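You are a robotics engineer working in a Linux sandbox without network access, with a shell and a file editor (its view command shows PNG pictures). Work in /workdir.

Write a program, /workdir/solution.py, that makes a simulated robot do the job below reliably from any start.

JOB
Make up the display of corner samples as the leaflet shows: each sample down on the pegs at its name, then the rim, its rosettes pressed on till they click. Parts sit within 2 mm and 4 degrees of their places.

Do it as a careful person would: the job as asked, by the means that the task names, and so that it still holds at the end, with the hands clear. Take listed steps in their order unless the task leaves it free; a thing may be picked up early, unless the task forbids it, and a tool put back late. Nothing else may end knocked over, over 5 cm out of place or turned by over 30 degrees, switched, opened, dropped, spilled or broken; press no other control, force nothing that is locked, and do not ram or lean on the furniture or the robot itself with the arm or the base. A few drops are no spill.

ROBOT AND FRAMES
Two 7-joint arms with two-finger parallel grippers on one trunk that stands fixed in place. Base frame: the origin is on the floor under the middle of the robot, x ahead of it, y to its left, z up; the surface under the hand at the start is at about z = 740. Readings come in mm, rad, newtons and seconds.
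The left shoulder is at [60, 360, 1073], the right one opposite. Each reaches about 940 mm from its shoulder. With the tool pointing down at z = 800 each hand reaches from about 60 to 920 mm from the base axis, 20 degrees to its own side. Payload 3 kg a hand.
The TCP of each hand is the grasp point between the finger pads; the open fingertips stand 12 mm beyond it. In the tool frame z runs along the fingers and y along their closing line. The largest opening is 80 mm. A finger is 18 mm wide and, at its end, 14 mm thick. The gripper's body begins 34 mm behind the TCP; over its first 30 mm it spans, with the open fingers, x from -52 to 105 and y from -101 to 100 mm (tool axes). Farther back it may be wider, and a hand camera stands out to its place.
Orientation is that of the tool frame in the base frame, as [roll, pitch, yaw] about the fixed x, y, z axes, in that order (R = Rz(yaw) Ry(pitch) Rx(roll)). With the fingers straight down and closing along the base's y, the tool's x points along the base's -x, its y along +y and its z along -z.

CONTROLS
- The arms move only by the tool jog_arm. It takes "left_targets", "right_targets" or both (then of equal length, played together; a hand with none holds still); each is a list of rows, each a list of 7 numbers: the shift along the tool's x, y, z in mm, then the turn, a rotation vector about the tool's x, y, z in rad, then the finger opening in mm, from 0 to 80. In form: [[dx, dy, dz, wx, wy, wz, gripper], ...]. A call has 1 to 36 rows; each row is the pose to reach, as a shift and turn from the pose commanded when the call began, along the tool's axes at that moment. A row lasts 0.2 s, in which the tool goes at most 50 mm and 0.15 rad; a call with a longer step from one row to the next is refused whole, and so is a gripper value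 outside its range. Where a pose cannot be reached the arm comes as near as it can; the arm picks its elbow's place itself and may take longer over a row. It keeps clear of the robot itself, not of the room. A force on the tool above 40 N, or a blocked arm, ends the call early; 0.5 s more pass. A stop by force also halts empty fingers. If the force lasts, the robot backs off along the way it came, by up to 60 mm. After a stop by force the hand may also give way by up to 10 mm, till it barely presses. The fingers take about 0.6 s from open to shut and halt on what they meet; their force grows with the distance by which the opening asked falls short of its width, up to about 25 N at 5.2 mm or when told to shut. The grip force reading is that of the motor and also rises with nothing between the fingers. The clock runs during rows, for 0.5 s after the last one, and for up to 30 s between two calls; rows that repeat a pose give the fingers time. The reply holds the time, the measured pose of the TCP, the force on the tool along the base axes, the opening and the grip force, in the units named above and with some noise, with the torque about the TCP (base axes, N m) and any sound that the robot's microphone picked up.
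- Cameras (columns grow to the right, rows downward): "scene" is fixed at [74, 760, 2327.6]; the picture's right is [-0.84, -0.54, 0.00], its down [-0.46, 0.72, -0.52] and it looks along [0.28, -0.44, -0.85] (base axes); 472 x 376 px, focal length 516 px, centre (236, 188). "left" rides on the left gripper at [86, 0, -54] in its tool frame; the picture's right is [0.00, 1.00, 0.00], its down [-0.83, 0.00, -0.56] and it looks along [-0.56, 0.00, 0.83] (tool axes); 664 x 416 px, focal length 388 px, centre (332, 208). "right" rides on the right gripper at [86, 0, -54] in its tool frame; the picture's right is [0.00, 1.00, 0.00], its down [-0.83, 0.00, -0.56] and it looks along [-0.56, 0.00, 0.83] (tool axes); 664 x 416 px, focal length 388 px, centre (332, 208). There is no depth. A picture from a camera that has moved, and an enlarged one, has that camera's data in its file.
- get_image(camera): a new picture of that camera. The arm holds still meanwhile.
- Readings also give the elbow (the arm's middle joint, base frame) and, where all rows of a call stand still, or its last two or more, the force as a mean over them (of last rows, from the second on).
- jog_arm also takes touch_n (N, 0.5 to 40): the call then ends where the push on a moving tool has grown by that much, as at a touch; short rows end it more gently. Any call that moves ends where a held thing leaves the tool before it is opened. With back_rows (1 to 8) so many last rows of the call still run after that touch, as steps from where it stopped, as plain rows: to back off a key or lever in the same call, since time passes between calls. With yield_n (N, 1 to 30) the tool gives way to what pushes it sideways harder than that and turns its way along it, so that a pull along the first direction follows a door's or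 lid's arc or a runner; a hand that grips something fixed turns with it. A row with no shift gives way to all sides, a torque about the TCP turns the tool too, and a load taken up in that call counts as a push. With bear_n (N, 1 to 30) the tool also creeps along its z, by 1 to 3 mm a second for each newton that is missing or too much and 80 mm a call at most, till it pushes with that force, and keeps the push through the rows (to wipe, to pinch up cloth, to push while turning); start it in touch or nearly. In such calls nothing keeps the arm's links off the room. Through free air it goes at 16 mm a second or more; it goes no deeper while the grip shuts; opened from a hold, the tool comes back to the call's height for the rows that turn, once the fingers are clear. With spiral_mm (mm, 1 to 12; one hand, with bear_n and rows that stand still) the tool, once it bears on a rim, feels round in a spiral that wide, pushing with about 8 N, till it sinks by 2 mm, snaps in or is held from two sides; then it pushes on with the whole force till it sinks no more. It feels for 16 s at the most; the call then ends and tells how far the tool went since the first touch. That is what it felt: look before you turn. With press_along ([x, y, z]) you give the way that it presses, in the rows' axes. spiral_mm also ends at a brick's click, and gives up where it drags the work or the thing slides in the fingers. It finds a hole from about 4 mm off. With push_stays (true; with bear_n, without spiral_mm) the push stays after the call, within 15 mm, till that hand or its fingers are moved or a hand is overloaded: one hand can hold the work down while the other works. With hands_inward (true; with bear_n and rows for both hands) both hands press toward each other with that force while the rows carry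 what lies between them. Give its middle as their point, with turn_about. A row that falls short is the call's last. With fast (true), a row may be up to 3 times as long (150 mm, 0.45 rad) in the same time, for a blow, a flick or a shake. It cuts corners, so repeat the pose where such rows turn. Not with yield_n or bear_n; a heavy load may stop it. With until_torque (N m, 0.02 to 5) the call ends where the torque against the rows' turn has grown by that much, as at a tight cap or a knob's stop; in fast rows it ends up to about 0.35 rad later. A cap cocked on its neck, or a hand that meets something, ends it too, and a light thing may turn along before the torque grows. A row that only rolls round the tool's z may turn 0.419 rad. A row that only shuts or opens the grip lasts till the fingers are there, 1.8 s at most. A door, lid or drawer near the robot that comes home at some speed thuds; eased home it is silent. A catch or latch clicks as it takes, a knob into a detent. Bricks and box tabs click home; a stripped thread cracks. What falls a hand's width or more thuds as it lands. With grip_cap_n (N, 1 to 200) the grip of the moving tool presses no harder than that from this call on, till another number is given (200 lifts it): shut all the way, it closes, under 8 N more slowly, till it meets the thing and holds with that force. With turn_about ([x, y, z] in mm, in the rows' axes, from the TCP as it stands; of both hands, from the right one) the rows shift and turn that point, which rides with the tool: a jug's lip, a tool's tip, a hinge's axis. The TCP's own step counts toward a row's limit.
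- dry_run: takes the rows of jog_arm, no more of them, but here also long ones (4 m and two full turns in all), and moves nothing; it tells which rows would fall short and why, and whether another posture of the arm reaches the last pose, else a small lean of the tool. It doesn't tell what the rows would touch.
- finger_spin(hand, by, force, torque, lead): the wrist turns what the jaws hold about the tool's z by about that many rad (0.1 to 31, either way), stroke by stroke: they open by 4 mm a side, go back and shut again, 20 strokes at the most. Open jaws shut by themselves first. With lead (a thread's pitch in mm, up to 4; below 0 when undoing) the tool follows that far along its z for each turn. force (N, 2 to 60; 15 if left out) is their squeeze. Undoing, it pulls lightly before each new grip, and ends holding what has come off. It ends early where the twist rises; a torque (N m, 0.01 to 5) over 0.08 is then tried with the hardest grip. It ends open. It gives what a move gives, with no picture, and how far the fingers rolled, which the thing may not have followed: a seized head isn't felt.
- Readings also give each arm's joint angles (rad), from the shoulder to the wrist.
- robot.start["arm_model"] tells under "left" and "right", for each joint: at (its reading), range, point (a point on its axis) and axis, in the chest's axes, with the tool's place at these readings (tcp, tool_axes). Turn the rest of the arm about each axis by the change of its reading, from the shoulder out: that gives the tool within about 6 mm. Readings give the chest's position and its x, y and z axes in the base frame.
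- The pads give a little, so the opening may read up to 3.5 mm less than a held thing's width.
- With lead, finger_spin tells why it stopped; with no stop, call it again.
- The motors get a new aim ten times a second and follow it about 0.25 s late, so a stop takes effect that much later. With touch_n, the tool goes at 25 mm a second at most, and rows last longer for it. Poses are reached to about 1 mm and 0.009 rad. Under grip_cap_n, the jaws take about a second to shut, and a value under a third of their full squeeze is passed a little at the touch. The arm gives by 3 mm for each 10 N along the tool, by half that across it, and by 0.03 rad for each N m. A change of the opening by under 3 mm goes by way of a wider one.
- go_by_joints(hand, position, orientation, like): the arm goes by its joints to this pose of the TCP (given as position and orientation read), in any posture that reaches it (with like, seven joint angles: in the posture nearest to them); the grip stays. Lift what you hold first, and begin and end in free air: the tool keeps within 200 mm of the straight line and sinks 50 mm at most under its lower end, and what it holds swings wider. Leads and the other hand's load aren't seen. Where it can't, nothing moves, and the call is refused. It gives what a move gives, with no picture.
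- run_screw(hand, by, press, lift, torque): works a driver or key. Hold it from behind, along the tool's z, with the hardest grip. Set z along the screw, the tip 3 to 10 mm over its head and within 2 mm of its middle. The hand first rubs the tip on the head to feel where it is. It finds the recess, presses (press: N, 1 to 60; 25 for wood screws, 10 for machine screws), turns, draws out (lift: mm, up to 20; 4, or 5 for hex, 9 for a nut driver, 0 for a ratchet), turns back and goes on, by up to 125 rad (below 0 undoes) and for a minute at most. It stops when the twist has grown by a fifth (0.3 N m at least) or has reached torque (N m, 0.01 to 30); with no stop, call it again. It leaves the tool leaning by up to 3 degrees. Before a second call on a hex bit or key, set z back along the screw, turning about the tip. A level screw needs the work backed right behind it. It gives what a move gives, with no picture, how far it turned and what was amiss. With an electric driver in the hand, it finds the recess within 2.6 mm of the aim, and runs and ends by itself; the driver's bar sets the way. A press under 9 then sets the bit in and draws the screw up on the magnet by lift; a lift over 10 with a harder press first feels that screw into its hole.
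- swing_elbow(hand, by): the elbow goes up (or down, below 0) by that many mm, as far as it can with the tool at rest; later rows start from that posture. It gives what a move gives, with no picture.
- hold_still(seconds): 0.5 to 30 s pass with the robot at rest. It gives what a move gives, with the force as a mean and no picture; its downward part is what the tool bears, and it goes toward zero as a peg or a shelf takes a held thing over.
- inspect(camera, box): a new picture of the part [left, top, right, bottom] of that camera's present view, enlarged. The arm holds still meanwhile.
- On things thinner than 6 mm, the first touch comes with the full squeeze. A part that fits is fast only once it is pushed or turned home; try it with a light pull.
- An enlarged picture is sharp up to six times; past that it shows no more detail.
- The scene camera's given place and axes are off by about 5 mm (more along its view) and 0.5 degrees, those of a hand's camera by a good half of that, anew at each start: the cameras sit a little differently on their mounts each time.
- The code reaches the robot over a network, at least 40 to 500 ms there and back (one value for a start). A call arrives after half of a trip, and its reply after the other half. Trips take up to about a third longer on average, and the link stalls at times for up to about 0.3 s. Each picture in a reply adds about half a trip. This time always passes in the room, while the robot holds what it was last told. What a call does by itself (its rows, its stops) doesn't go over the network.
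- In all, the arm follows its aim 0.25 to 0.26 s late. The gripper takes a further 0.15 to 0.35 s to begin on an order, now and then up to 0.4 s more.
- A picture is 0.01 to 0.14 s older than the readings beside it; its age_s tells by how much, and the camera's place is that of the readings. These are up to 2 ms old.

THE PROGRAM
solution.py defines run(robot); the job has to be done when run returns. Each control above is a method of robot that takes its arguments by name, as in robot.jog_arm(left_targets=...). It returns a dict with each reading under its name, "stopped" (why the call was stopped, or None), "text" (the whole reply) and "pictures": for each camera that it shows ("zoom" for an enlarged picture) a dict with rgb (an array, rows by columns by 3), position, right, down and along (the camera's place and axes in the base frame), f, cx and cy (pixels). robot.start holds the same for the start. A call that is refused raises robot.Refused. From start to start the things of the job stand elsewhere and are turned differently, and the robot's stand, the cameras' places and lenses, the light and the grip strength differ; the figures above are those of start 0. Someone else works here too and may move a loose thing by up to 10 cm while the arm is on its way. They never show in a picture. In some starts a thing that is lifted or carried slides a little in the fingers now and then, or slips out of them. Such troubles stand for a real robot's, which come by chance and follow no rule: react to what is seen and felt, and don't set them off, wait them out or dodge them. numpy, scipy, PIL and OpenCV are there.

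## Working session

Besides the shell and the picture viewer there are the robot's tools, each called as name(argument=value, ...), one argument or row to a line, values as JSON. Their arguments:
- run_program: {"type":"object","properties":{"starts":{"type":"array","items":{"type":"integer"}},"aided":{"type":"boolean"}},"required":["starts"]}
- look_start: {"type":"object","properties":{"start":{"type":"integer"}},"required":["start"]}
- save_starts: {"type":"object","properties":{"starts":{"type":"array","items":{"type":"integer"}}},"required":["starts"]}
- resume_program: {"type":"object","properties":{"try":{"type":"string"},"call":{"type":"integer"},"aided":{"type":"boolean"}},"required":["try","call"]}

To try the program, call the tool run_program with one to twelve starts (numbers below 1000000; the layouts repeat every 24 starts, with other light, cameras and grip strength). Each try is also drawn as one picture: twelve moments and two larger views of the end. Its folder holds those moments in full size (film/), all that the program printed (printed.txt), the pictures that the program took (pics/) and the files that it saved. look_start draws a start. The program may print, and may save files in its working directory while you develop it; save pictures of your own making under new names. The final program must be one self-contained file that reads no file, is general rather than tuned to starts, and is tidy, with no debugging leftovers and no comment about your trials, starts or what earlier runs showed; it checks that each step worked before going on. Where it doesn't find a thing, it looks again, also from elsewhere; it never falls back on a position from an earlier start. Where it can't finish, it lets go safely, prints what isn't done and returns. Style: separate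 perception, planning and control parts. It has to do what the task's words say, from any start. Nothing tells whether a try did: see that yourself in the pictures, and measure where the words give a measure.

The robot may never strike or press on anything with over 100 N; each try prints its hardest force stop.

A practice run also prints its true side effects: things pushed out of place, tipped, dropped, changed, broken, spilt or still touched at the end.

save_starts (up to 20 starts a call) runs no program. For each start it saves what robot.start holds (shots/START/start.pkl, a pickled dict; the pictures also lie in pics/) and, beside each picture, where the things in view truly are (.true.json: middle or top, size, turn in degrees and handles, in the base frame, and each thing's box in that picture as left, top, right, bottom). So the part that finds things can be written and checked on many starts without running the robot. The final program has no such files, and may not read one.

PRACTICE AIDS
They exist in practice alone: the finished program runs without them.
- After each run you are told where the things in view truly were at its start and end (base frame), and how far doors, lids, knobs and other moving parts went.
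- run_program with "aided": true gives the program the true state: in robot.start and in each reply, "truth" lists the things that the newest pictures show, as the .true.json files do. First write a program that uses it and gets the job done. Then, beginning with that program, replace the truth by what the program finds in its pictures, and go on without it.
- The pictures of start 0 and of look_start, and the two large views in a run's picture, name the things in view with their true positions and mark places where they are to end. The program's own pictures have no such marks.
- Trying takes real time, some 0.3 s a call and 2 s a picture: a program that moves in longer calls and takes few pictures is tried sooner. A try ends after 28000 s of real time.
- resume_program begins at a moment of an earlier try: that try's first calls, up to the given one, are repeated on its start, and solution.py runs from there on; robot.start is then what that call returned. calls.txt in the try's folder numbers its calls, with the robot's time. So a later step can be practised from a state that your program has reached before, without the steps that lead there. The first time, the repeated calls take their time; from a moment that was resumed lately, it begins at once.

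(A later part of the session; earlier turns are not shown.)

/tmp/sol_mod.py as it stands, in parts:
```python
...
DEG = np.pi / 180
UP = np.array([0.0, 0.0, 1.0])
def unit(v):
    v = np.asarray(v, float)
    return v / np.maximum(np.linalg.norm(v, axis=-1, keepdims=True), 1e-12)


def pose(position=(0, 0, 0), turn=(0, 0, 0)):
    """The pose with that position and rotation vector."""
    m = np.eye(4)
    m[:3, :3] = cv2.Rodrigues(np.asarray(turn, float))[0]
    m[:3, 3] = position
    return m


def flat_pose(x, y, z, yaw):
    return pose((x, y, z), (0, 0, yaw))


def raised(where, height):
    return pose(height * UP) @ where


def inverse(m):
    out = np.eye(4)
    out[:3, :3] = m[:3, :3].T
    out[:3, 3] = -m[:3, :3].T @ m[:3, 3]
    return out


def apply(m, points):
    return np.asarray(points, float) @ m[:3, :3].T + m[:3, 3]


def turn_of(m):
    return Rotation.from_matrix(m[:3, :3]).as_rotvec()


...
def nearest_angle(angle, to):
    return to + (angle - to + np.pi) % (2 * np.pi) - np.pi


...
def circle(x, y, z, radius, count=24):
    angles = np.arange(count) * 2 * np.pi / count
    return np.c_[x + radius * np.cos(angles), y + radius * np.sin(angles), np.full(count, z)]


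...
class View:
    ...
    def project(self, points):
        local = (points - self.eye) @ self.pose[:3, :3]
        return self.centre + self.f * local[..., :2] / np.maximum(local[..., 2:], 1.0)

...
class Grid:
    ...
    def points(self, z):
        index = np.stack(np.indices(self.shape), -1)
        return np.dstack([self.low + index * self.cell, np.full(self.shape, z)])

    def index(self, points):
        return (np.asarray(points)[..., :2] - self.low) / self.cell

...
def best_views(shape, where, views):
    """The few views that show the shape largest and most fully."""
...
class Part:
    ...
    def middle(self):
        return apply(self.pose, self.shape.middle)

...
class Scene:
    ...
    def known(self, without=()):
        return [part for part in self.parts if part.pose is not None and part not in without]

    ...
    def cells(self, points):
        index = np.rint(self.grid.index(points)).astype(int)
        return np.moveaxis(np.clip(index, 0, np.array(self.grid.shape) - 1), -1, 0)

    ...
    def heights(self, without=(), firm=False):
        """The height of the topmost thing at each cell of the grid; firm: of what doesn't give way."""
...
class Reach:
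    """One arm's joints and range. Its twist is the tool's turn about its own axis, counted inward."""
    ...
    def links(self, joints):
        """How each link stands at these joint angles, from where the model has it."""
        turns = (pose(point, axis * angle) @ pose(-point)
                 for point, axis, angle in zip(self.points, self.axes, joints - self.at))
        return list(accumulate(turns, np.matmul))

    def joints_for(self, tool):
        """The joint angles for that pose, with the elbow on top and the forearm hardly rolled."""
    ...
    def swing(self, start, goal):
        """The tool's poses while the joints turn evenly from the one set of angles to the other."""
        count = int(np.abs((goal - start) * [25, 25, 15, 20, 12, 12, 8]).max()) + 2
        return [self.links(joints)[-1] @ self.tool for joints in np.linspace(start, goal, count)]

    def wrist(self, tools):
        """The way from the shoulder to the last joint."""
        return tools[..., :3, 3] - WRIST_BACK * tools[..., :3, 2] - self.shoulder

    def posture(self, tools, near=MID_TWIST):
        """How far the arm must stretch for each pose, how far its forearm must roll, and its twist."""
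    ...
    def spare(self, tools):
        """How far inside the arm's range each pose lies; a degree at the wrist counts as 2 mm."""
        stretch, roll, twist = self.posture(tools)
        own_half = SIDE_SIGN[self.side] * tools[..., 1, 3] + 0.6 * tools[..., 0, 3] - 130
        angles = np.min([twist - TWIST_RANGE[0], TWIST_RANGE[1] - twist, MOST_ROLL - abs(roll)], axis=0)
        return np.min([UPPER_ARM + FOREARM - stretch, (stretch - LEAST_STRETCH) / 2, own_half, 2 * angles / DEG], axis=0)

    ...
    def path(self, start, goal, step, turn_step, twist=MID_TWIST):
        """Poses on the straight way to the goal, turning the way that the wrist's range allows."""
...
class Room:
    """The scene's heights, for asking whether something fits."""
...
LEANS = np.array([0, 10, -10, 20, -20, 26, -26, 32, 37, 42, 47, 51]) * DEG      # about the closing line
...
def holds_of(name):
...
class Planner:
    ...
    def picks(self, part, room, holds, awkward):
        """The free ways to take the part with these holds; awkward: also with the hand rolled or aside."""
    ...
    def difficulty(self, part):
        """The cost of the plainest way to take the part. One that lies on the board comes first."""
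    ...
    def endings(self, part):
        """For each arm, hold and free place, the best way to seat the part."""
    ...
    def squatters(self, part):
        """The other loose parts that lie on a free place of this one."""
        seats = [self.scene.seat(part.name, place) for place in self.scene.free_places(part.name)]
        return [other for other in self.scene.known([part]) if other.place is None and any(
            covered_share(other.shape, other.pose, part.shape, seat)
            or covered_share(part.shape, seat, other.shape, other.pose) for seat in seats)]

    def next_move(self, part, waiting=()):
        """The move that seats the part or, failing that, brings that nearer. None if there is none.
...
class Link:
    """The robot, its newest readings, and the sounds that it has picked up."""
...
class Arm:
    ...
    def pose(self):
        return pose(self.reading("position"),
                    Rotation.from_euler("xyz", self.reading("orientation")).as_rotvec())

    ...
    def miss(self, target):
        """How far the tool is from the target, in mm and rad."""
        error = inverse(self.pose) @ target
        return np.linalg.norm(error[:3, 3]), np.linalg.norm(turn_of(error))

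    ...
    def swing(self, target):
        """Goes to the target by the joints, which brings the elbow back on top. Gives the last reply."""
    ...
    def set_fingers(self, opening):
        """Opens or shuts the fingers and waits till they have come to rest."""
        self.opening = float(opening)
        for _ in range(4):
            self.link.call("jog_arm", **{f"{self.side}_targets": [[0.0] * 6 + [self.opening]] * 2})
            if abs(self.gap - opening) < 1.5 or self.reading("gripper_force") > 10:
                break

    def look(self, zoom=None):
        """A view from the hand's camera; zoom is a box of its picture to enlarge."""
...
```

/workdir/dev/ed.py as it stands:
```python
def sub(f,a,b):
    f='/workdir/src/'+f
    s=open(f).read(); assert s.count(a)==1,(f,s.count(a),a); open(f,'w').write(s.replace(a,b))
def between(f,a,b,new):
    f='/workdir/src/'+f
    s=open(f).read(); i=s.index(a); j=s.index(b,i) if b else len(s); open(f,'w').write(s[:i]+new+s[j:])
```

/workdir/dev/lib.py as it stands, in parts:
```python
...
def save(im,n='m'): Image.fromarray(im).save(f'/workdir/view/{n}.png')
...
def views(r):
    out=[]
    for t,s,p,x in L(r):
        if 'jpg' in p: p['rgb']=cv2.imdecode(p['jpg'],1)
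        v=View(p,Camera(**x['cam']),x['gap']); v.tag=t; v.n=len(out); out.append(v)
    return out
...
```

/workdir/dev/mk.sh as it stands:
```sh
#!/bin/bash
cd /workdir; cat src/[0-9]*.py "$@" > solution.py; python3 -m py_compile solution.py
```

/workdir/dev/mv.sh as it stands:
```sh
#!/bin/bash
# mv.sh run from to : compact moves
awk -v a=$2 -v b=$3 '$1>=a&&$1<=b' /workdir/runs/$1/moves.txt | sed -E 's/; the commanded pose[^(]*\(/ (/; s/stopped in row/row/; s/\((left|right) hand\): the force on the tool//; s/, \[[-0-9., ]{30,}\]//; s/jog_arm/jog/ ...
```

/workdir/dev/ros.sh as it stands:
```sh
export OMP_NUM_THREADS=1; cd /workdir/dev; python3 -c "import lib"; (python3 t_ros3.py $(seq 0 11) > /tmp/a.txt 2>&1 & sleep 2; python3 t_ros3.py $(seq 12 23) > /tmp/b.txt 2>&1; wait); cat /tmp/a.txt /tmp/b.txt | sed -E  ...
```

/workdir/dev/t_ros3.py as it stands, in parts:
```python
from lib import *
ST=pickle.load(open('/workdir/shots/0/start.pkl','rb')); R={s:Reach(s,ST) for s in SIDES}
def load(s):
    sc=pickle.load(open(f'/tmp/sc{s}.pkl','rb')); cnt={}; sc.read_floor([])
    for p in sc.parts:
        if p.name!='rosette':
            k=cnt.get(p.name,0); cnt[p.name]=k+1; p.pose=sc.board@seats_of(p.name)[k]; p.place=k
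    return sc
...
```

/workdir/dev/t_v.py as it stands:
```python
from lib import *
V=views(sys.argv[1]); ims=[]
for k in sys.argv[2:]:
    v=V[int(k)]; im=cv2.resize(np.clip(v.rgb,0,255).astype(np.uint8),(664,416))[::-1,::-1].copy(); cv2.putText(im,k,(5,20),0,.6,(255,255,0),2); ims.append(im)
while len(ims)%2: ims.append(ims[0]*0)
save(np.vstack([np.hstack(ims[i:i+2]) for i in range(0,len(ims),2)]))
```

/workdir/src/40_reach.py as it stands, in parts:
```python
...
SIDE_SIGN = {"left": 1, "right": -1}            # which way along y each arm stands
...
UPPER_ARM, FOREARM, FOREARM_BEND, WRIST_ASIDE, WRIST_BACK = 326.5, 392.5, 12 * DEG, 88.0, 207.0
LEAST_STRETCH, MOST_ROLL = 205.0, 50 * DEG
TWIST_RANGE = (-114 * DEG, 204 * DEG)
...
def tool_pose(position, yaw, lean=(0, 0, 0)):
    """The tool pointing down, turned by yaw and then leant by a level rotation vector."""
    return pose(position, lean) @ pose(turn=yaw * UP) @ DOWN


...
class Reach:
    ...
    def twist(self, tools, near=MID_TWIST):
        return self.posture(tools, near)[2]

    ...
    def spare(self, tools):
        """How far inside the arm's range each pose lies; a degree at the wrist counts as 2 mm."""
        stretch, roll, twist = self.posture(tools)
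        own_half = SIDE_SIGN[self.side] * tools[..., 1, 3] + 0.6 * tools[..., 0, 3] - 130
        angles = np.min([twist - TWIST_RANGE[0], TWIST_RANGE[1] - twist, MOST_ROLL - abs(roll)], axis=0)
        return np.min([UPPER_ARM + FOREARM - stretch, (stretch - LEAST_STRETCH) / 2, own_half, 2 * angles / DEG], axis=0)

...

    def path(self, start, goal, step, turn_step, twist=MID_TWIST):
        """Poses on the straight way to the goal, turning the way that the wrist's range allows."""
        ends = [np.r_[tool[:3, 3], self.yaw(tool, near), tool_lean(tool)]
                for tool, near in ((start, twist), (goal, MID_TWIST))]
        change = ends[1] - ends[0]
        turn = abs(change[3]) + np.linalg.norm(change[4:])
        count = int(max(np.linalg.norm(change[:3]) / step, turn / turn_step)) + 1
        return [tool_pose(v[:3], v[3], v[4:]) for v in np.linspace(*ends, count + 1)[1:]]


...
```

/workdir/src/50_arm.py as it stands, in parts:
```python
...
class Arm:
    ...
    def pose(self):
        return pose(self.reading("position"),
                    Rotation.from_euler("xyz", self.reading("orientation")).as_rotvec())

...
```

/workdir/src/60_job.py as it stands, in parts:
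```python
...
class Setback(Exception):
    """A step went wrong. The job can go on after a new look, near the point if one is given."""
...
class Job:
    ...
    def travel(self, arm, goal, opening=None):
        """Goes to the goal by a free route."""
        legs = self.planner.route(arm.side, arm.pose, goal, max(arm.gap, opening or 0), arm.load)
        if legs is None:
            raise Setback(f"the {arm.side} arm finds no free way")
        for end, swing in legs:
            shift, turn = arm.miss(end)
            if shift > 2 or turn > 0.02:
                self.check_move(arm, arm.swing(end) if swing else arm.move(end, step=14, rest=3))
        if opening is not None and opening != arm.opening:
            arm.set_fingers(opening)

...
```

```bash
cd /workdir; dev/mv.sh 030_start11 584 592; dev/mv.sh 030_start11 604 611;  dev/mv.sh 030_start11 651 660; grep -E "^(68[3-6]|65[6-9]) " runs/030_start11/moves.txt | cut -c1-260; sed -n 1,95p src/40_reach.py; cd dev; python3 t_v.py 030_start11 8 15 24 31
```

```text
584 1293.8 jog ('right' [928.5 -324.0 798.5] [-0.6 -0.1 -0.4] 33.7) 
585 1295.7 jog ('right' [928.5 -323.9 798.6] [0.8 0.0 -0.1] 36.5) 
587 1298.5 jog ('right' [927.6 -323.8 780.5] [0.7 0.0 0.5] 36.5) 
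588 1301.1 jog ('right' [928.6 -323.2 756.8] [-0.2 -0.1 0.4] 36.5) 
589 1303.0 jog ('right' [928.6 -323.2 756.8] [0.0 -0.6 -0.7] 19.8) 
590 1305.7 jog ('right' [928.2 -323.4 815.9] [0.5 0.1 -0.6] 0.0) 
591 1307.6 jog ('right' [928.2 -323.5 815.8] [-0.9 0.1 0.8] 40.3) 
592 1311.2 jog ('right' [928.5 -324.0 938.5] [0.2 0.1 0.0] 40.3) 
604 1349.1 jog ('right' [928.0 -325.1 797.7] [0.1 0.1 -0.1] 37.0) 
606 1351.9 jog ('right' [928.8 -325.1 782.0] [0.2 0.3 0.3] 37.0) 
607 1353.6 jog ('right' [927.8 -323.7 780.1] [0.4 0.8 -1.0] 37.0) 
608 1356.3 jog ('right' [927.3 -323.7 756.8] [-0.7 -0.3 -0.2] 37.0) 
609 1358.1 jog ('right' [927.2 -323.4 756.7] [0.8 -0.9 -0.9] 19.7) 
610 1360.6 jog ('right' [927.5 -323.8 814.7] [-0.6 -1.1 -0.5] 19.7) 
611 1364.4 jog ('right' [927.9 -323.8 939.9] [-0.2 0.7 0.1] 19.7) 
652 1455.5 jog ('left' [913.4 176.9 780.0] [0.4 0.6 -0.3] 26.9) 
653 1457.1 jog ('left' [913.7 176.0 780.2] [0.0 0.2 -0.7] 26.9) 
654 1459.8 jog ('left' [913.6 175.0 756.8] [0.0 0.8 -0.3] 26.9) 
655 1461.6 jog ('left' [913.6 175.1 756.7] [0.9 0.2 0.0] 19.6) 
656 1464.2 jog ('left' [913.8 175.7 815.7] [-0.2 0.8 0.2] 19.6) 
657 1467.9 jog ('left' [913.7 174.8 937.5] [-0.2 0.1 -0.5] 19.6) 
659 1470.7 jog row 7 (left hand): the held thing left the tool ('left' [862.0 158.1 938.3] [-0.2 0.1 -0.2] 0.1) thud
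660 1472.7 jog ('left' [862.4 158.5 938.0] [0.6 -0.6 -0.5] 40.2) 
656 1464.2 jog_arm None ('left', [913.8, 175.7, 815.7], [0.131, 1.278, 0.084, 0.871, 1.084, 0.548, 1.56], [-0.2, 0.8, 0.2], 19.6) 
657 1467.9 jog_arm None ('left', [913.7, 174.8, 937.5], [0.143, 1.014, 0.04, 1.049, 1.031, 0.602, 1.676], [-0.2, 0.1, -0.5], 19.6) 
659 1470.7 jog_arm stopped in row 7 (left hand): the held thing left the tool; the commanded pose is now the measured one ('left', [862.0, 158.1, 938.3], [0.105, 0.827, 0.162, 1.372, 1.114, 0.454, 0.846], [-0.2, 0.1, -0.2], 0.1) thud
683 1538.8 jog_arm None ('left', [721.8, 118.8, 940.2], [-0.112, 0.532, 0.518, 1.895, 1.375, 0.262, -1.258], [-0.7, 0.6, 0.5], 19.8) 
684 1544.0 jog_arm None ('left', [541.2, 61.4, 938.9], [1.955, 0.707, -1.398, 2.41, 2.229, 0.761, -3.641], [-0.5, 0.5, 0.0], 19.8) 
685 1546.2 jog_arm None ('left', [486.5, 43.1, 939.6], [2.3, 1.724, -1.504, 2.625, 2.515, 1.307, -3.643], [0.0, -0.3, -0.1], 19.8) 
686 1547.4 jog_arm None ('left', [485.9, 41.7, 937.8], [2.304, 1.726, -1.503, 2.62, 2.508, 1.302, -3.637], [-0.4, -0.7, 0.0], 19.8) 
# ======================================================================================
# Planning: what a hand can reach, and what it would touch
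# ======================================================================================

SIDES = ("left", "right")
SIDE_SIGN = {"left": 1, "right": -1}            # which way along y each arm stands
DOWN = np.diag([-1.0, 1.0, -1.0, 1.0])          # the tool with its fingers straight down
UPPER_ARM, FOREARM, FOREARM_BEND, WRIST_ASIDE, WRIST_BACK = 326.5, 392.5, 12 * DEG, 88.0, 207.0
LEAST_STRETCH, MOST_ROLL = 205.0, 50 * DEG
TWIST_RANGE = (-114 * DEG, 204 * DEG)
MID_TWIST = np.mean(TWIST_RANGE)


def tool_pose(position, yaw, lean=(0, 0, 0)):
    """The tool pointing down, turned by yaw and then leant by a level rotation vector."""
    return pose(position, lean) @ pose(turn=yaw * UP) @ DOWN


def tool_yaw(tools):
    return np.arctan2(-tools[..., 1, 0] - tools[..., 0, 1], tools[..., 1, 1] - tools[..., 0, 0])


def tool_lean(tool):
    axis = np.cross(-UP, tool[:3, 2])
    return unit(axis) * np.arctan2(np.linalg.norm(axis), -tool[2, 2])


class Reach:
    """One arm's joints and range. Its twist is the tool's turn about its own axis, counted inward."""

    def __init__(self, side, readings):
        model = readings["arm_model"][side]
        chest, tool = np.eye(4), np.eye(4)
        chest[:3] = np.c_[np.transpose(readings["chest axes"]), readings["chest position"]]
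        tool[:3] = np.c_[np.transpose(model["tool_axes"]), model["tcp"]]
        self.side, self.tool = side, chest @ tool
        self.at, self.limits = np.array(model["at"]), np.transpose(model["range"])
        self.points, self.axes = apply(chest, model["point"]), unit(model["axis"] @ chest[:3, :3].T)
        self.shoulder = self.points[0]

    def links(self, joints):
        """How each link stands at these joint angles, from where the model has it."""
        turns = (pose(point, axis * angle) @ pose(-point)
                 for point, axis, angle in zip(self.points, self.axes, joints - self.at))
        return list(accumulate(turns, np.matmul))

    def joints_for(self, tool):
        """The joint angles for that pose, with the elbow on top and the forearm hardly rolled."""
        x, y, _ = self.wrist(tool)
        joints = np.array([np.arctan2(y, x) * self.axes[0, 2], 0.4, 0, 1.9, 0, 0.8, -self.twist(tool)])
        pull = np.diag([0, 0, 20, 0, 3, 0, 0])
        for _ in range(10):
            links = self.links(joints)
            now = links[-1] @ self.tool
            axes = np.array([link[:3, :3] @ axis for link, axis in zip(links, self.axes)])
            levers = now[:3, 3] - [apply(link, point) for link, point in zip(links, self.points)]
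            rates = np.vstack([np.cross(axes, levers).T, 200 * axes.T, pull, 5 * np.eye(7)])
            miss = np.r_[(tool - now)[:3, 3], 200 * turn_of(tool @ inverse(now)), -pull @ joints, np.zeros(7)]
            joints = np.clip(joints + np.clip(np.linalg.lstsq(rates, miss)[0], -0.4, 0.4), *self.limits)
        return joints

    def swing(self, start, goal):
        """The tool's poses while the joints turn evenly from the one set of angles to the other."""
        count = int(np.abs((goal - start) * [25, 25, 15, 20, 12, 12, 8]).max()) + 2
        return [self.links(joints)[-1] @ self.tool for joints in np.linspace(start, goal, count)]

    def wrist(self, tools):
        """The way from the shoulder to the last joint."""
        return tools[..., :3, 3] - WRIST_BACK * tools[..., :3, 2] - self.shoulder

    def posture(self, tools, near=MID_TWIST):
        """How far the arm must stretch for each pose, how far its forearm must roll, and its twist."""
        wrist, along = self.wrist(tools), tools[..., :3, 2]
        aside = unit(np.cross(along, wrist))
        outward = np.cross(aside, along)
        centre = wrist - WRIST_ASIDE * outward
        stretch = np.linalg.norm(centre, axis=-1)
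        corner = np.arccos(np.minimum((stretch ** 2 + FOREARM ** 2 - UPPER_ARM ** 2) / (2 * stretch * FOREARM), 1))
        slope = (np.arcsin(centre[..., 2] / stretch) - corner - FOREARM_BEND)[..., None]
        forearm = unit(centre * [1, 1, 0]) * np.cos(slope) + UP * np.sin(slope)
        ahead, across = (forearm * outward).sum(-1), (forearm * aside).sum(-1)
        roll = np.arctan2(across * np.sign(ahead), abs(ahead) + 0.03)
        x, y = ((outward * tools[..., :3, k]).sum(-1) for k in (0, 1))
        return stretch, roll, nearest_angle(SIDE_SIGN[self.side] * (np.arctan2(y, -x) - roll), near)

    def twist(self, tools, near=MID_TWIST):
        return self.posture(tools, near)[2]

    def yaw(self, tool, near):
        """The tool's yaw with as many whole turns as the wrist has there."""
        x, y, _ = self.wrist(tool)
        return nearest_angle(tool_yaw(tool), np.arctan2(y, x) - SIDE_SIGN[self.side] * self.twist(tool, near))

    def spare(self, tools):
        """How far inside the arm's range each pose lies; a degree at the wrist counts as 2 mm."""
```

View /workdir/view/m.png

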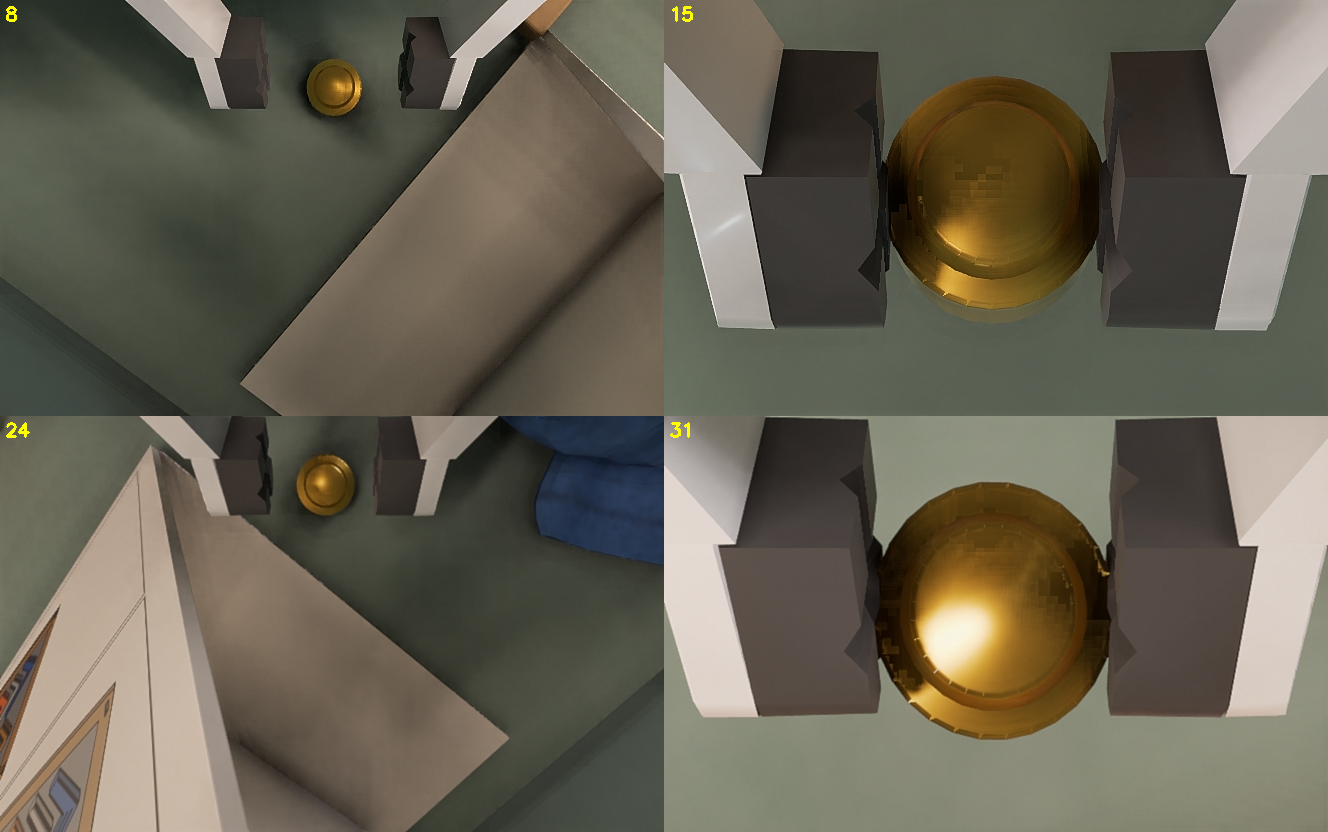

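```bash
cd /workdir; grep "refused go_by" runs/0[12][0-9]*/trace.txt runs/030*/trace.txt | cut -c1-420 | sed -E 's/([0-9]\.[0-9]{2})[0-9]+/\1/g' | cut -c1-330; cat dev/scene_of.py | head -40; dev/mk.sh; cat > /tmp/t.py <<'EOF'
import sys; sys.path.insert(0,'/workdir/dev')
from scene_of import *
ST=pickle.load(open('/workdir/shots/0/start.pkl','rb')); R=Reach('left',ST); print(R.limits.round(2))
import re,ast
for l in open('/workdir/runs/030_start11/trace.txt'):
    if 'refused go_by' in l:
        d=ast.literal_eval(l[l.index('{'):]); t=pose(d['position'],Rotation.from_euler('xyz',d['orientation']).as_rotvec())
        for h in (0,-70,-140,-180):
            u=raised(t,h); q=R.joints_for(u); e=inverse(R.links(q)[-1]@R.tool)@u
            print(u[:3,3].round(),np.round(R.posture(u),2),round(R.spare(u)),q.round(2),np.linalg.norm(e[:3,3]).round(1),np.linalg.norm(turn_of(e)).round(2),R.wrist(u).round())
        break
EOF
python3 /tmp/t.py
```

```text
runs/022_start10/trace.txt:[563]    !! refused go_by_joints it found no way there; nothing moved {'hand': 'right', 'position': [796.24, -287.47, 940.06], 'orientation': [3.14, -0.66, -1.39], 'like': [0.25, 0.78, -0.01, 1.29, -0.70, 1.21, -1.19]}
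runs/022_start11/trace.txt:[545]    !! refused go_by_joints it found no way there; nothing moved {'hand': 'right', 'position': [524.83, -236.45, 939.70], 'orientation': [3.14, -0.75, -1.22], 'like': [0.48, 0.09, -0.00, 2.36, -0.90, 1.03, -0.81
runs/030_start11/trace.txt:[658]    !! refused go_by_joints it found no way there; nothing moved {'hand': 'left', 'position': [438.02, 25.84, 939.35], 'orientation': [3.14, -0.88, -0.78], 'like': [0.66, 0.19, 0.00, 2.78, -0.13, -0.57, -3.11]}
runs/030_start11/trace.txt:[682]    !! refused go_by_joints it found no way there; nothing moved {'hand': 'left', 'position': [436.40, 27.45, 939.35], 'orientation': [-3.14, -0.88, -0.78], 'like': [0.66, 0.18, 0.00, 2.78, -0.13, -0.57, -3.11]}
runs/030_start11/trace.txt:[691]    !! refused go_by_joints it found no way there; nothing moved {'hand': 'left', 'position': [436.07, 27.61, 869.35], 'orientation': [-3.14, -0.88, -0.78], 'like': [0.67, 0.43, 0.00, 2.74, -0.10, -0.57, -3.14]}
from lib import *
RUN={1:'019_start1',3:'019_start3',8:'019_start8',9:'022_start9',10:'022_start10',11:'022_start11',12:'022_start12',13:'023_start13',14:'023_start14',15:'023_start15',17:'023_start17',23:'023_start23'}
def states(r): return pickle.load(open(f'/workdir/runs/{r}/states.pkl','rb'))
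def scene_of(r):
    V=views(r); st=states(r); b=st[min(st)]['board']; W=[V[i] for i in (1,5,6,7,8,12,13,14)]
    sc=Scene(b); sc.find_surroundings(W); sc.update(W); return sc
def scene_at(r,n,base=None):
    st=states(r); k=max(k for k in st if k<=n); s=st[k]
    sc=base or scene_of(r); sc.board=s['board']
    for p,(_,w,pl) in zip(sc.parts,s['parts']): p.pose,p.place=w,pl
    sc.floor=cv2.imdecode(s['floor'],-1).astype(np.float32); sc.floor[sc.floor>=2000]=np.inf; sc.read_floor([]); return sc
if __name__=='__main__':
  for s in map(int,sys.argv[1:]):
    sc=scene_of(RUN[s]); pickle.dump(sc,open(f'/tmp/sc{s}.pkl','wb')); print(s,[p.name for p in sc.missing()],flush=True)
[[-2.86 -1.73 -2.86  0.1  -2.86 -0.58 -3.65]
 [ 2.86  1.73  2.86  3.04  2.86  3.12  2.08]]
[438.  26. 939.] [297.35   0.15   3.13] 46 [ 0.67  0.19  0.    2.78 -0.14 -0.58 -3.11] 33.3 0.15 [ 265. -221.   -3.]
[438.  26. 869.] [321.27   0.18   3.15] 47 [ 0.67  0.44  0.    2.74 -0.11 -0.58 -3.15] 78.3 0.35 [ 265. -221.  -73.]
[438.  26. 799.] [357.32   0.28   3.15] 46 [ 0.67  0.66  0.    2.67 -0.1  -0.58 -3.17] 114.5 0.51 [ 265. -221. -143.]
[438.  26. 759.] [381.96   0.39   3.15] 47 [ 0.68  0.79  0.    2.62 -0.08 -0.58 -3.18] 131.0 0.58 [ 265. -221. -183.]
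```

```bash
cd /workdir/dev; cat > /tmp/e.py <<'EOF'
from ed import *
sub('40_reach.py','''LEAST_STRETCH, MOST_ROLL = 205.0, 50 * DEG''','''LEAST_STRETCH, MOST_ROLL, LEAST_BEND = 205.0, 50 * DEG, -20 * DEG''')
sub('40_reach.py','''"""How far the arm must stretch for each pose, how far its forearm must roll, and its twist."""''','''"""For each pose the arm's stretch, its forearm's roll, and its wrist's bend and twist."""''')
sub('40_reach.py','''        return stretch, roll, nearest_angle(''','''        bend = np.arctan2(ahead, (forearm * along).sum(-1))
        return stretch, roll, bend, nearest_angle(''')
sub('40_reach.py','self.posture(tools, near)[2]','self.posture(tools, near)[3]')
between('40_reach.py','        stretch, roll, twist = self.posture(tools)','    def path(','''        stretch, roll, bend, twist = self.posture(tools)
        own_half = SIDE_SIGN[self.side] * tools[..., 1, 3] + 0.6 * tools[..., 0, 3] - 130
        lengths = [UPPER_ARM + FOREARM - stretch, (stretch - LEAST_STRETCH) / 2, own_half]
        angles = [twist - TWIST_RANGE[0], TWIST_RANGE[1] - twist, MOST_ROLL - abs(roll), bend - LEAST_BEND]
        return np.minimum(np.min(lengths, axis=0), 2 * np.min(angles, axis=0) / DEG)

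    def strain(self, tools):
        """A cost that grows toward the edge of the range and near missed poses, and is infinite beyond."""
        spare = self.spare(tools)
        doubt = sum(8 * (abs(tools - missed) < NEAR_POSE).all((-2, -1)) for missed in self.missed)
        return np.where(spare < 3, np.inf, (np.maximum(50 - spare, 0) / 25) ** 2 + doubt)

''')
sub('40_reach.py','''MID_TWIST = np.mean(TWIST_RANGE)
''','''MID_TWIST = np.mean(TWIST_RANGE)
NEAR_POSE = np.array([0.5, 0.5, 0.5, 90.0])     # bounds on the columns of the difference of two poses
''')
sub('40_reach.py','''        self.shoulder = self.points[0]
''','''        self.shoulder = self.points[0]
        self.missed = []      # poses that the arm has failed to reach
''')
sub('60_job.py','''        if opening is not None and opening != arm.opening:''','''        shift, turn = arm.miss(goal)
        if shift > 15 or turn > 0.15:
            arm.reach.missed.append(goal)
            raise Setback(f"the {arm.side} arm falls short of its goal")
        if opening is not None and opening != arm.opening:''')
EOF
PYTHONPATH=. python3 /tmp/e.py; cd ..; dev/mk.sh; cat > /tmp/t.py <<'EOF'
import sys; sys.path.insert(0,'/workdir/dev')
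from scene_of import *
ST=pickle.load(open('/workdir/shots/0/start.pkl','rb')); R=Reach('left',ST)
rng=np.random.default_rng(0); n=bad=0
for k in range(6000):
    u=pose((rng.uniform(300,930),rng.uniform(-300,600),rng.uniform(755,950)))@flat_pose(0,0,0,rng.uniform(-np.pi,np.pi))@tool_pose((0,0,0),0,(0,rng.choice(LEANS),0))
    s=R.spare(u)
    if s>3:
        n+=1; q=R.joints_for(u); e=inverse(R.links(q)[-1]@R.tool)@u; m=np.min([q-R.limits[0],R.limits[1]-q])
        if np.linalg.norm(e[:3,3])>3 or m<0.03:
            bad+=1
            if bad<25: print(u[:3,3].round(),np.round(R.posture(u),2),round(s),q.round(2),np.linalg.norm(e[:3,3]).round(1),np.linalg.norm(turn_of(e)).round(2))
print(n,bad)
EOF
python3 /tmp/t.py
```

```text
[311. 222. 792.] [212.15   0.     0.02   2.79] 4 [ 0.5   0.08  0.    3.04 -0.    0.02 -2.79] 1.0 0.0
[769. 275. 854.] [527.13  -0.71  -0.22   3.45] 13 [ 0.37  0.76 -0.1   1.85  0.95 -0.26 -3.65] 0.3 0.07
[512. 230. 914.] [288.88  -0.45  -0.23   3.33] 13 [ 0.52  0.08 -0.01  2.72  0.89 -0.27 -3.65] 0.2 0.01
[439. 340. 824.] [248.68  -0.77  -0.2    0.06] 12 [-0.11  0.14  0.    2.7  -1.73  0.12  2.07] 0.2 0.0
[359. 328. 924.] [220.5    0.     0.64  -1.34] 8 [ 0.11 -0.51  0.    3.01 -0.    0.64  1.34] 0.0 0.0
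[345. 591. 755.] [279.7    0.4   -0.21   3.35] 16 [-0.45  0.4  -0.01  2.59  1.74  0.04 -3.65] 0.6 1.52
[380. 484. 805.] [236.56   0.56  -0.1    3.09] 16 [-0.16  0.15  0.02  2.82  1.31  0.03 -3.65] 0.6 1.0
[379. -41. 899.] [333.59   0.66  -0.2    2.86] 17 [ 1.05  0.17 -0.01  2.42  1.71  0.05 -3.65] 0.5 1.3
[365. 242. 886.] [217.43  -0.37   0.31   1.3 ] 6 [ 0.39 -0.3  -0.01  3.01  0.39  0.33 -1.19] 0.0 0.0
[747. 354. 868.] [528.87  -0.64   0.23  -1.91] 9 [0.01 0.58 0.02 1.92 0.68 0.29 2.07] 0.0 0.0
[310. 431. 922.] [216.77   0.09   0.85   0.32] 6 [-0.24 -0.57  0.    3.02 -0.09  0.85 -0.34] 0.0 0.0
[585.  19. 907.] [435.31  -0.48  -0.19   3.4 ] 18 [ 0.82  0.42 -0.09  2.25  0.81 -0.21 -3.65] 0.3 0.02
[346. 412. 806.] [211.84   0.     0.09   0.3 ] 3 [-0.18  0.01 -0.    3.04 -0.    0.09 -0.3 ] 1.3 0.0
[503. 280. 823.] [338.86  -0.53   0.13  -1.96] 4 [0.23 0.23 0.01 2.62 0.53 0.17 2.08] 0.0 0.02
[568.  68. 941.] [402.3    0.69  -0.04   2.59] 21 [ 0.59  0.21  0.03  2.39  0.67 -0.01 -3.65] 0.1 0.17
[333. 381. 892.] [221.13  -0.12   0.7   -0.39] 8 [-0.11 -0.41 -0.    3.01  0.13  0.7   0.41] 0.0 0.0
[472. 146. 907.] [286.07   0.69  -0.22   2.88] 15 [ 0.64  0.04 -0.    2.56  1.79  0.06 -3.65] 0.6 1.39
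[379. 372. 922.] [213.01   0.26   0.48  -1.13] 4 [-0.02 -0.48  0.01  3.03 -0.27  0.49  1.06] 0.0 0.0
2798 18
```

```bash
cd /workdir; sed -i 's/205.0, 50 \* DEG, -20 \* DEG/205.0, 50 * DEG, 0.0/' src/40_reach.py; dev/mk.sh; for r in runs/019* runs/022* runs/023* runs/026* runs/029* runs/030*; do echo -n "$(basename $r): "; awk '/MOVE/{n=$3; for(i=1;i<=NF;i++) if($i=="lean") l=$(i+1); if(n=="rosette") ros=ros" "l} /RECOVER.*slipped/{s=s" "n"/"l} END{print "slips:",s," | rosette leans:",ros}' $r/trace.txt; done; cat dev/ros.sh; bash dev/ros.sh 2>&1 | cut -c1-220
```

```text
019_start1: slips:  white/0  | rosette leans: 
019_start3: slips:  gold/0  | rosette leans: 
019_start8: slips:   | rosette leans: 
019_start9: slips:  pine/0  | rosette leans: 
022_start10: slips:   | rosette leans:  10 10 32 0 38
022_start11: slips:  long/10  | rosette leans:  43 20 10
022_start12: slips:   | rosette leans:  10 26 10 32
022_start9: slips:   | rosette leans:  10 0 0 0
023_start13: slips:   | rosette leans: 
023_start14: slips:   | rosette leans: 
023_start15: slips:   | rosette leans: 
023_start17: slips:   | rosette leans: 
023_start23: slips:   | rosette leans: 
026_start1: slips:  black/10  | rosette leans:  20 26 26 2 0
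026_start11: slips:   | rosette leans:  10 20
026_start22: slips:   | rosette leans:  0 20 0 26 10 10
026_start9: slips:   | rosette leans: 
029_start9: slips:   | rosette leans:  10 20 20 9 0
030_start11: slips:  rosette/42 rosette/51  | rosette leans:  42 42 0 51 51
export OMP_NUM_THREADS=1; cd /workdir/dev; python3 -c "import lib"; (python3 t_ros3.py $(seq 0 11) > /tmp/a.txt 2>&1 & sleep 2; python3 t_ros3.py $(seq 12 23) > /tmp/b.txt 2>&1; wait); cat /tmp/a.txt /tmp/b.txt | sed -E 's/ +/ /g; s/\[ /[/g; s/\. /,/g; s/\.\]/]/g; s/ t0//g; s/ sw-?0//g; s/ r0.0//g; s/ a0//g' | grep '\['
0 6 0 [921,-330] b6.5 c9 l37 y-140 o37 s7 ->None
1 7 0 [836,375] b4.7 t53 c15 l2 y177 o37 s6 ->None | [880,-313] a-3 b3.7 c25 l37 y-160 o49 sw12 s13 ->None
2 3 0 [886,273] b5.1 c11 l26 y-60 o27 s8 ->2
3 8 0 [909,192] b5.6 c10 l42 y140 o37 r0.4 s14 ->None | [889,-309] a3 b6.5 c17 l26 y40 o25 s22 ->None
6 3 0 [875,-349] b4.2 c10 l26 y180 o27 r1.0 s35 ->1
7 6 0 [918,-412] b6.5 c9 l37 y-150 o37 s10 ->None
8 6 0 [905,-304] a3 b4.7 c10 l42 y-140 o37 s29 ->None
9 4 0 [876,-391] b5.1 t35 c12 l12 y-174 o37 s12 ->None
10 3 0 [910,-416] b5.1 c8 l26 y30 o33 s5 ->1 | [921,-375] b4.7 c8 l26 y20 o33 r0.3 s3 ->3
11 8 0 [928,-324] b6.0 c11 l42 y-140 o37 s5 ->None | [915,174] a3 b7.0 c21 l51 y130 o27 s6 ->None
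12 8 1 [875,120] b5.1 c8 l26 y110 o80 sw22 s8 ->None | [816,230] NONE
15 3 0 [891,187] b5.1 c10 l26 y-40 o27 s12 ->2
16 9 0 [905,-364] a-3 b3.7 c10 l26 y40 o33 s9 ->None | [898,128] a3 b5.6 c15 l47 y130 o33 s13 ->None
17 4 1 [879,-210] NONE
18 6 0 [916,-363] a3 b4.7 c15 l42 y-150 o27 s25 ->None
20 5 0 [903,228] a3 b5.6 c14 l47 y130 o33 s21 ->None
21 5 0 [934,-393] b5.6 c8 l32 y180 o37 s4 ->None
22 3 0 [869,-360] b4.7 t44 c15 l7 y176 o38 sw1 s7 ->None
```

```bash
cd /workdir; cat dev/t_ros3.py; sed -i 's/205.0, 50 \* DEG, 0.0/205.0, 50 * DEG, -20 * DEG/' src/40_reach.py; dev/mk.sh; cd dev;  python3 -c "import lib"; python3 t_ros3.py 12 17 11
```

```text
from lib import *
ST=pickle.load(open('/workdir/shots/0/start.pkl','rb')); R={s:Reach(s,ST) for s in SIDES}
def load(s):
    sc=pickle.load(open(f'/tmp/sc{s}.pkl','rb')); cnt={}; sc.read_floor([])
    for p in sc.parts:
        if p.name!='rosette':
            k=cnt.get(p.name,0); cnt[p.name]=k+1; p.pose=sc.board@seats_of(p.name)[k]; p.place=k
    return sc
if __name__=='__main__':
  for s in map(int,sys.argv[1:]):
    sc=load(s); pl=Planner(sc,R); o=[]; t0=time.time()
    for n in range(9):
        loose=[p for p in sc.known() if p.place is None]
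        if not loose: break
        part=min(loose,key=pl.difficulty); m=pl.next_move(part)
        if m is None: o.append(f'{part.middle[:2].round()} NONE'); part.pose=None; continue
        P=m.pick; sw=(inverse(P.stance@P.hold.tool)@P.tool)[1,3]; rise=(P.tool-P.stance@P.hold.tool)[2,3]
        if P.cost>7: o.append(f'{part.middle[:2].round()} a{P.hold.spot[0,3]:.0f} b{bite("rosette",inverse(P.stance)@P.tool):.1f} t{tilt_of(part.pose)/DEG:.0f} c{P.cost:.0f} l{np.linalg.norm(tool_lean(P.tool))/DEG:.0f} y{tool_yaw(P.tool)/DEG:.0f} o{P.opening} sw{sw:.0f} r{rise:.1f} s{R[P.side].spare(P.tool):.0f} ->{m.place}'+('' if pl.route(P.side,tool_pose((600,0,900),0),raised(P.tool,42),P.opening) else ' NOROUTE'))
        m.part.pose,m.part.place=m.target,m.place
    print(s,round(time.time()-t0),len(sc.missing()),' | '.join(o),flush=True)
12 8 1 [875. 120.] a0 b5.1 t0 c8 l26 y110 o80 sw22 r0.0 s8 ->None | [816. 230.] NONE
17 5 0 [ 879. -210.] a0 b3.3 t0 c27 l42 y-170 o25 sw0 r3.2 s33 ->None
11 8 0 [ 928. -324.] a0 b6.0 t0 c11 l42 y-140 o37 sw-0 r0.0 s5 ->None | [915. 174.] a3 b7.0 t0 c21 l51 y130 o27 sw0 r0.0 s6 ->None
```

```bash
cd /workdir/dev; cat > /tmp/t.py <<'EOF'
import sys; sys.path.insert(0,'/workdir/dev')
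from t_ros3 import *
sc=load(12); pl=Planner(sc,R)
for n in range(9):
    loose=[p for p in sc.known() if p.place is None]
    if not loose: break
    print([(p.middle.round(),round(pl.difficulty(p),1)) for p in loose])
    part=min(loose,key=pl.difficulty); m=pl.next_move(part)
    if m is None:
        print('NONE',part.middle,[ (p.name,p.middle) for p in pl.squatters(part)],len(pl.endings(part)), len(list(pl.picks(part,Room(sc,[part],firm=True),holds_of('rosette'),True)))); break
    print(m.part.middle.round(),m.place,m.target[:3,3].round(),m.pick.side)
    m.part.pose,m.part.place=m.target,m.place
print(sc.board[:3,3])
EOF
python3 /tmp/t.py
```

```text
[(array([ 862., -372.,  757.]), np.float64(1.1)), (array([ 900., -462.,  746.]), np.float64(4.3)), (array([875., 120., 746.]), np.float64(9.1)), (array([816., 230., 746.]), np.float64(815.7))]
[ 862. -372.  757.] 1 [ 796. -287.  769.] right
[(array([ 900., -462.,  746.]), np.float64(4.3)), (array([875., 120., 746.]), np.float64(9.1)), (array([816., 230., 746.]), np.float64(815.7))]
[ 900. -462.  746.] 3 [ 514. -287.  769.] right
[(array([875., 120., 746.]), np.float64(9.1)), (array([816., 230., 746.]), np.float64(815.7))]
[875. 120. 746.] None [455.  19. 740.] left
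[(array([455.,  19., 746.]), np.float64(0.0)), (array([816., 230., 746.]), np.float64(815.7))]
[455.  19. 746.] 2 [514.  55. 769.] left
[(array([816., 230., 746.]), np.float64(815.7))]
NONE [815.7  230.16 746.05] [] 11 0
[ 655.18 -116.01  754.55]
```

```bash
cd /workdir/dev; cat >> /tmp/t.py <<'EOF'
H=sc.heights([part],True); c=sc.cells(part.middle); w=H[c[0]-70:c[0]+70,c[1]-70:c[1]+70]-sc.table
im=cv2.applyColorMap(np.uint8(np.clip(w*8,0,255)),cv2.COLORMAP_JET)[::-1,::-1].copy(); im=cv2.resize(im,None,fx=3,fy=3,interpolation=0); cv2.circle(im,(210,210),32,(255,255,255),1)
V=views('022_start12'); B=best_views(part.shape,part.pose,V); ims=[im[...,::-1]]
for v in B[:2]:
    x,y=v.project(part.middle).astype(int); a=np.pad(np.clip(v.rgb,0,255).astype(np.uint8),((70,70),(70,70),(0,0)))[y:y+140,x:x+140]; ims.append(cv2.resize(a,(420,420)))
save(np.hstack(ims))
EOF
python3 /tmp/t.py >/dev/null; grep -E "rosette" ../runs/022_start12/trace.txt | head -3 | cut -c1-400;  grep -E "MOVE rosette" ../runs/022_start12/trace.txt | cut -c1-200; ls -la /tmp/sc12.pkl /tmp/sc11.pkl
```

```text
[56] board [ 655.2 -116.   754.6] y-0.0 t0.0 leaf [202.3   0.1 -14.5] y0.0 t0.0 walls [-600] missing [] [('short', array([669.9, 368.2, 755.9]), 7), ('rosette', array([ 862.2, -371.5,  757.1]), 0), ('rosette', array([ 900.3, -461.9,  746.1]), 0), ('rosette', array([815.8, 230.2, 746.1]), 0), ('rosette', array([874.5, 119.7, 746.1]), 0)]
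[476]   refit rosette True [-0.1 -0.5  0. ] r[ 0. -0.  0.] q0.79 pics [98]
[481]   refit rosette True [ 0.2  0.  -0. ] r[ 0. -0.  0.] q0.78 pics [99, 98]
[481] MOVE rosette right [ 862.2 -372.   751.1] y0.0 t0.0 spot [0. 0.] lean 10 open 37 c1.1 spare29 -> 1 [ 796.  -287.1  768.6] y150.0 t0.0 t 911.5
[503] MOVE rosette right [ 900.3 -462.   740.1] y-0.0 t0.0 spot [0. 0.] lean 26 open 37 c4.3 spare22 -> 3 [ 514.  -286.9  768.6] y-0.0 t0.0 t 958.8
[543] MOVE rosette left [808.9 229.8 751.1] y-0.0 t0.0 spot [0. 0.] lean 10 open 37 c0.4 spare59 -> 0 [796.3  54.9 768.6] y160.0 t0.0 t 1032.2
[563] MOVE rosette left [875.1 121.  740.1] y-0.0 t0.0 spot [0. 0.] lean 32 open 33 c8.9 spare8 -> 2 [514.3  55.1 768.6] y-0.0 t0.0 t 1074.2
-rw-r--r-- 1 agent agent 25092744 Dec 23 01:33 /tmp/sc11.pkl
-rw-r--r-- 1 agent agent 25118344 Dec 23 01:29 /tmp/sc12.pkl
```

View /workdir/view/m.png

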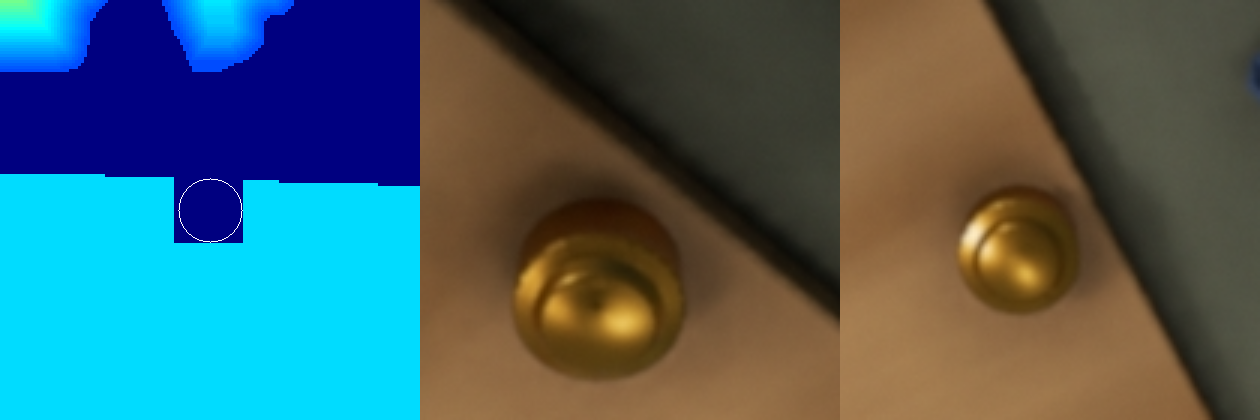

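```bash
cd /workdir; cat > dev/x14.py <<'EOF'
def run(robot):
    link=Link(robot); L,R=Arm(link,'left'),Arm(link,'right')
    # the left hand's pads seen by the right camera, from several sides
    L.swing(tool_pose((560,90,1000),0))
    pad=apply(L.pose,(0,40,2))
    k=0
    for eye in ((0,-230,-30),(-110,-190,-20)):
        z=unit(-np.array(eye,float)); x=unit(np.cross(z,UP)); cam=np.eye(4); cam[:3,:3]=np.c_[x,np.cross(z,x),z]; cam[:3,3]=pad+eye
        best=None
        for roll in np.arange(0,360,30)*DEG:
            t=cam@pose(turn=(0,0,roll))@inverse(R.camera.mount); s=R.reach.spare(t)
            if t[2,3]>900 and (best is None or s>best[0]): best=(s,t)
        R.swing(best[1]); v=R.look(); c,r=v.project(pad); cv2.imwrite(f'w{k}.png',v.rgb.astype(np.uint8)[...,::-1])
        v=R.look([int(c-55),int(r-35),int(c+55),int(r+35)]); im=np.ascontiguousarray(np.clip(v.rgb*1.8,0,255).astype(np.uint8)[...,::-1])
        for p in [(x,40,z) for x in (-9,0,9) for z in (-7.5,0,11.5)]: cv2.circle(im,tuple(v.project(apply(L.pose,p)).astype(int).tolist()),2,(0,0,255),-1)
        cv2.imwrite(f'z{k}.png',im); k+=1
    for k,b in enumerate(([130,300,330,416],[30,310,140,380],[60,330,160,400])):
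        pass
    L.set_fingers(24); v=L.look(); c,r=v.project(apply(L.pose,(0,12,2))); v=L.look([int(c-70),int(r-60),int(c+120),int(min(r+60,416))]); im=np.ascontiguousarray(np.clip(v.rgb*1.8,0,255).astype(np.uint8)[...,::-1])
    for p in [(x,12,z) for x in (-9,0,9) for z in (-7.5,0,11.5)]: cv2.circle(im,tuple(v.project(apply(L.pose,p)).astype(int).tolist()),2,(0,0,255),-1)
    cv2.imwrite('z2.png',im)
    L.set_fingers(80); v=L.look(); c,r=v.project(apply(L.pose,(0,40,2))); v=L.look([int(c-95),int(r-60),int(c+95),int(min(r+60,416))]); im=np.ascontiguousarray(np.clip(v.rgb*1.8,0,255).astype(np.uint8)[...,::-1])
    for p in [(x,40,z) for x in (-9,0,9) for z in (-7.5,0,11.5)]: cv2.circle(im,tuple(v.project(apply(L.pose,p)).astype(int).tolist()),2,(0,0,255),-1)
    cv2.imwrite('z3.png',im)
EOF
dev/mk.sh dev/x14.py
```

```text
(no output)
```

run_program(
  starts=[0],
)

```text
start 0: the program ran to its end; ended at 20 s after 13 calls; force stops 0; side effects: none; picture: runs/031_start0/film.png
truly, at the start (base frame, mm): gold corner sample middle [566.0, 212.0, 761.0], turned 137.0 degrees; black corner sample middle [679.0, -346.0, 760.0], turned 135.0 degrees; red corner sample middle [702.0, 216.0, 761.0], turned 137.0 degrees; white corner sample middle [770.0, -346.0, 761.0], turned 135.0 degrees; green corner sample middle [543.0, -346.0, 760.0], turned 135.0 degrees; brown corner sample middle [656.0, 215.0, 761.0], turned 137.0 degrees; blue corner sample middle [634.0, -346.0, 761.0], turned 135.0 degrees; silver corner sample middle [520.0, 210.0, 761.0], turned 137.0 degrees; orange corner sample middle [588.0, -346.0, 760.0], turned 135.0 degrees; purple corner sample middle [747.0, 218.0, 761.0], turned 137.0 degrees; beige corner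 sample middle [725.0, -346.0, 760.0], turned 135.0 degrees; pink corner sample middle [611.0, 213.0, 761.0], turned 137.0 degrees; short rim rail middle [654.0, 310.0, 758.0], turned 2.0 degrees; long rim rail middle [680.0, -441.0, 758.0], turned 0.0 degrees; short rim rail middle [653.0, 358.0, 758.0], turned 2.0 degrees; long rim rail middle [680.0, -489.0, 758.0], turned 0.0 degrees
truly, at the end (base frame, mm): gold corner sample middle [566.0, 212.0, 761.0], turned 137.0 degrees; black corner sample middle [679.0, -346.0, 760.0], turned 135.0 degrees; red corner sample middle [702.0, 216.0, 761.0], turned 137.0 degrees; white corner sample middle [770.0, -346.0, 761.0], turned 135.0 degrees; green corner sample middle [543.0, -346.0, 760.0], turned 135.0 degrees; brown corner sample middle [656.0, 215.0, 761.0], turned 137.0 degrees; blue corner sample middle [634.0, -346.0, 761.0], turned 135.0 degrees; silver corner sample middle [520.0, 210.0, 761.0], turned 137.0 degrees; orange corner sample middle [588.0, -346.0, 760.0], turned 135.0 degrees; purple corner sample middle [747.0, 218.0, 761.0], turned 137.0 degrees; beige corner sample middle [725.0, -346.0, 760.0], turned 135.0 degrees; pink corner sample middle [611.0, 213.0, 761.0], turned 137.0 degrees; short rim rail middle [654.0, 310.0, 758.0], turned 2.0 degrees; long rim rail middle [680.0, -441.0, 758.0], turned 0.0 degrees; short rim rail middle [653.0, 358.0, 758.0], turned 2.0 degrees; long rim rail middle [680.0, -489.0, 758.0], turned 0.0 degrees
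```

```bash
cd /workdir/runs/031_start0; python3 -c "
import cv2,numpy as np
I=[cv2.resize(cv2.imread(f'z{k}.png'),(664,416)) for k in range(4)]
cv2.imwrite('/workdir/view/m.png',np.vstack([np.hstack(I[:2]),np.hstack(I[2:])]))"
```

```text
(no output)
```

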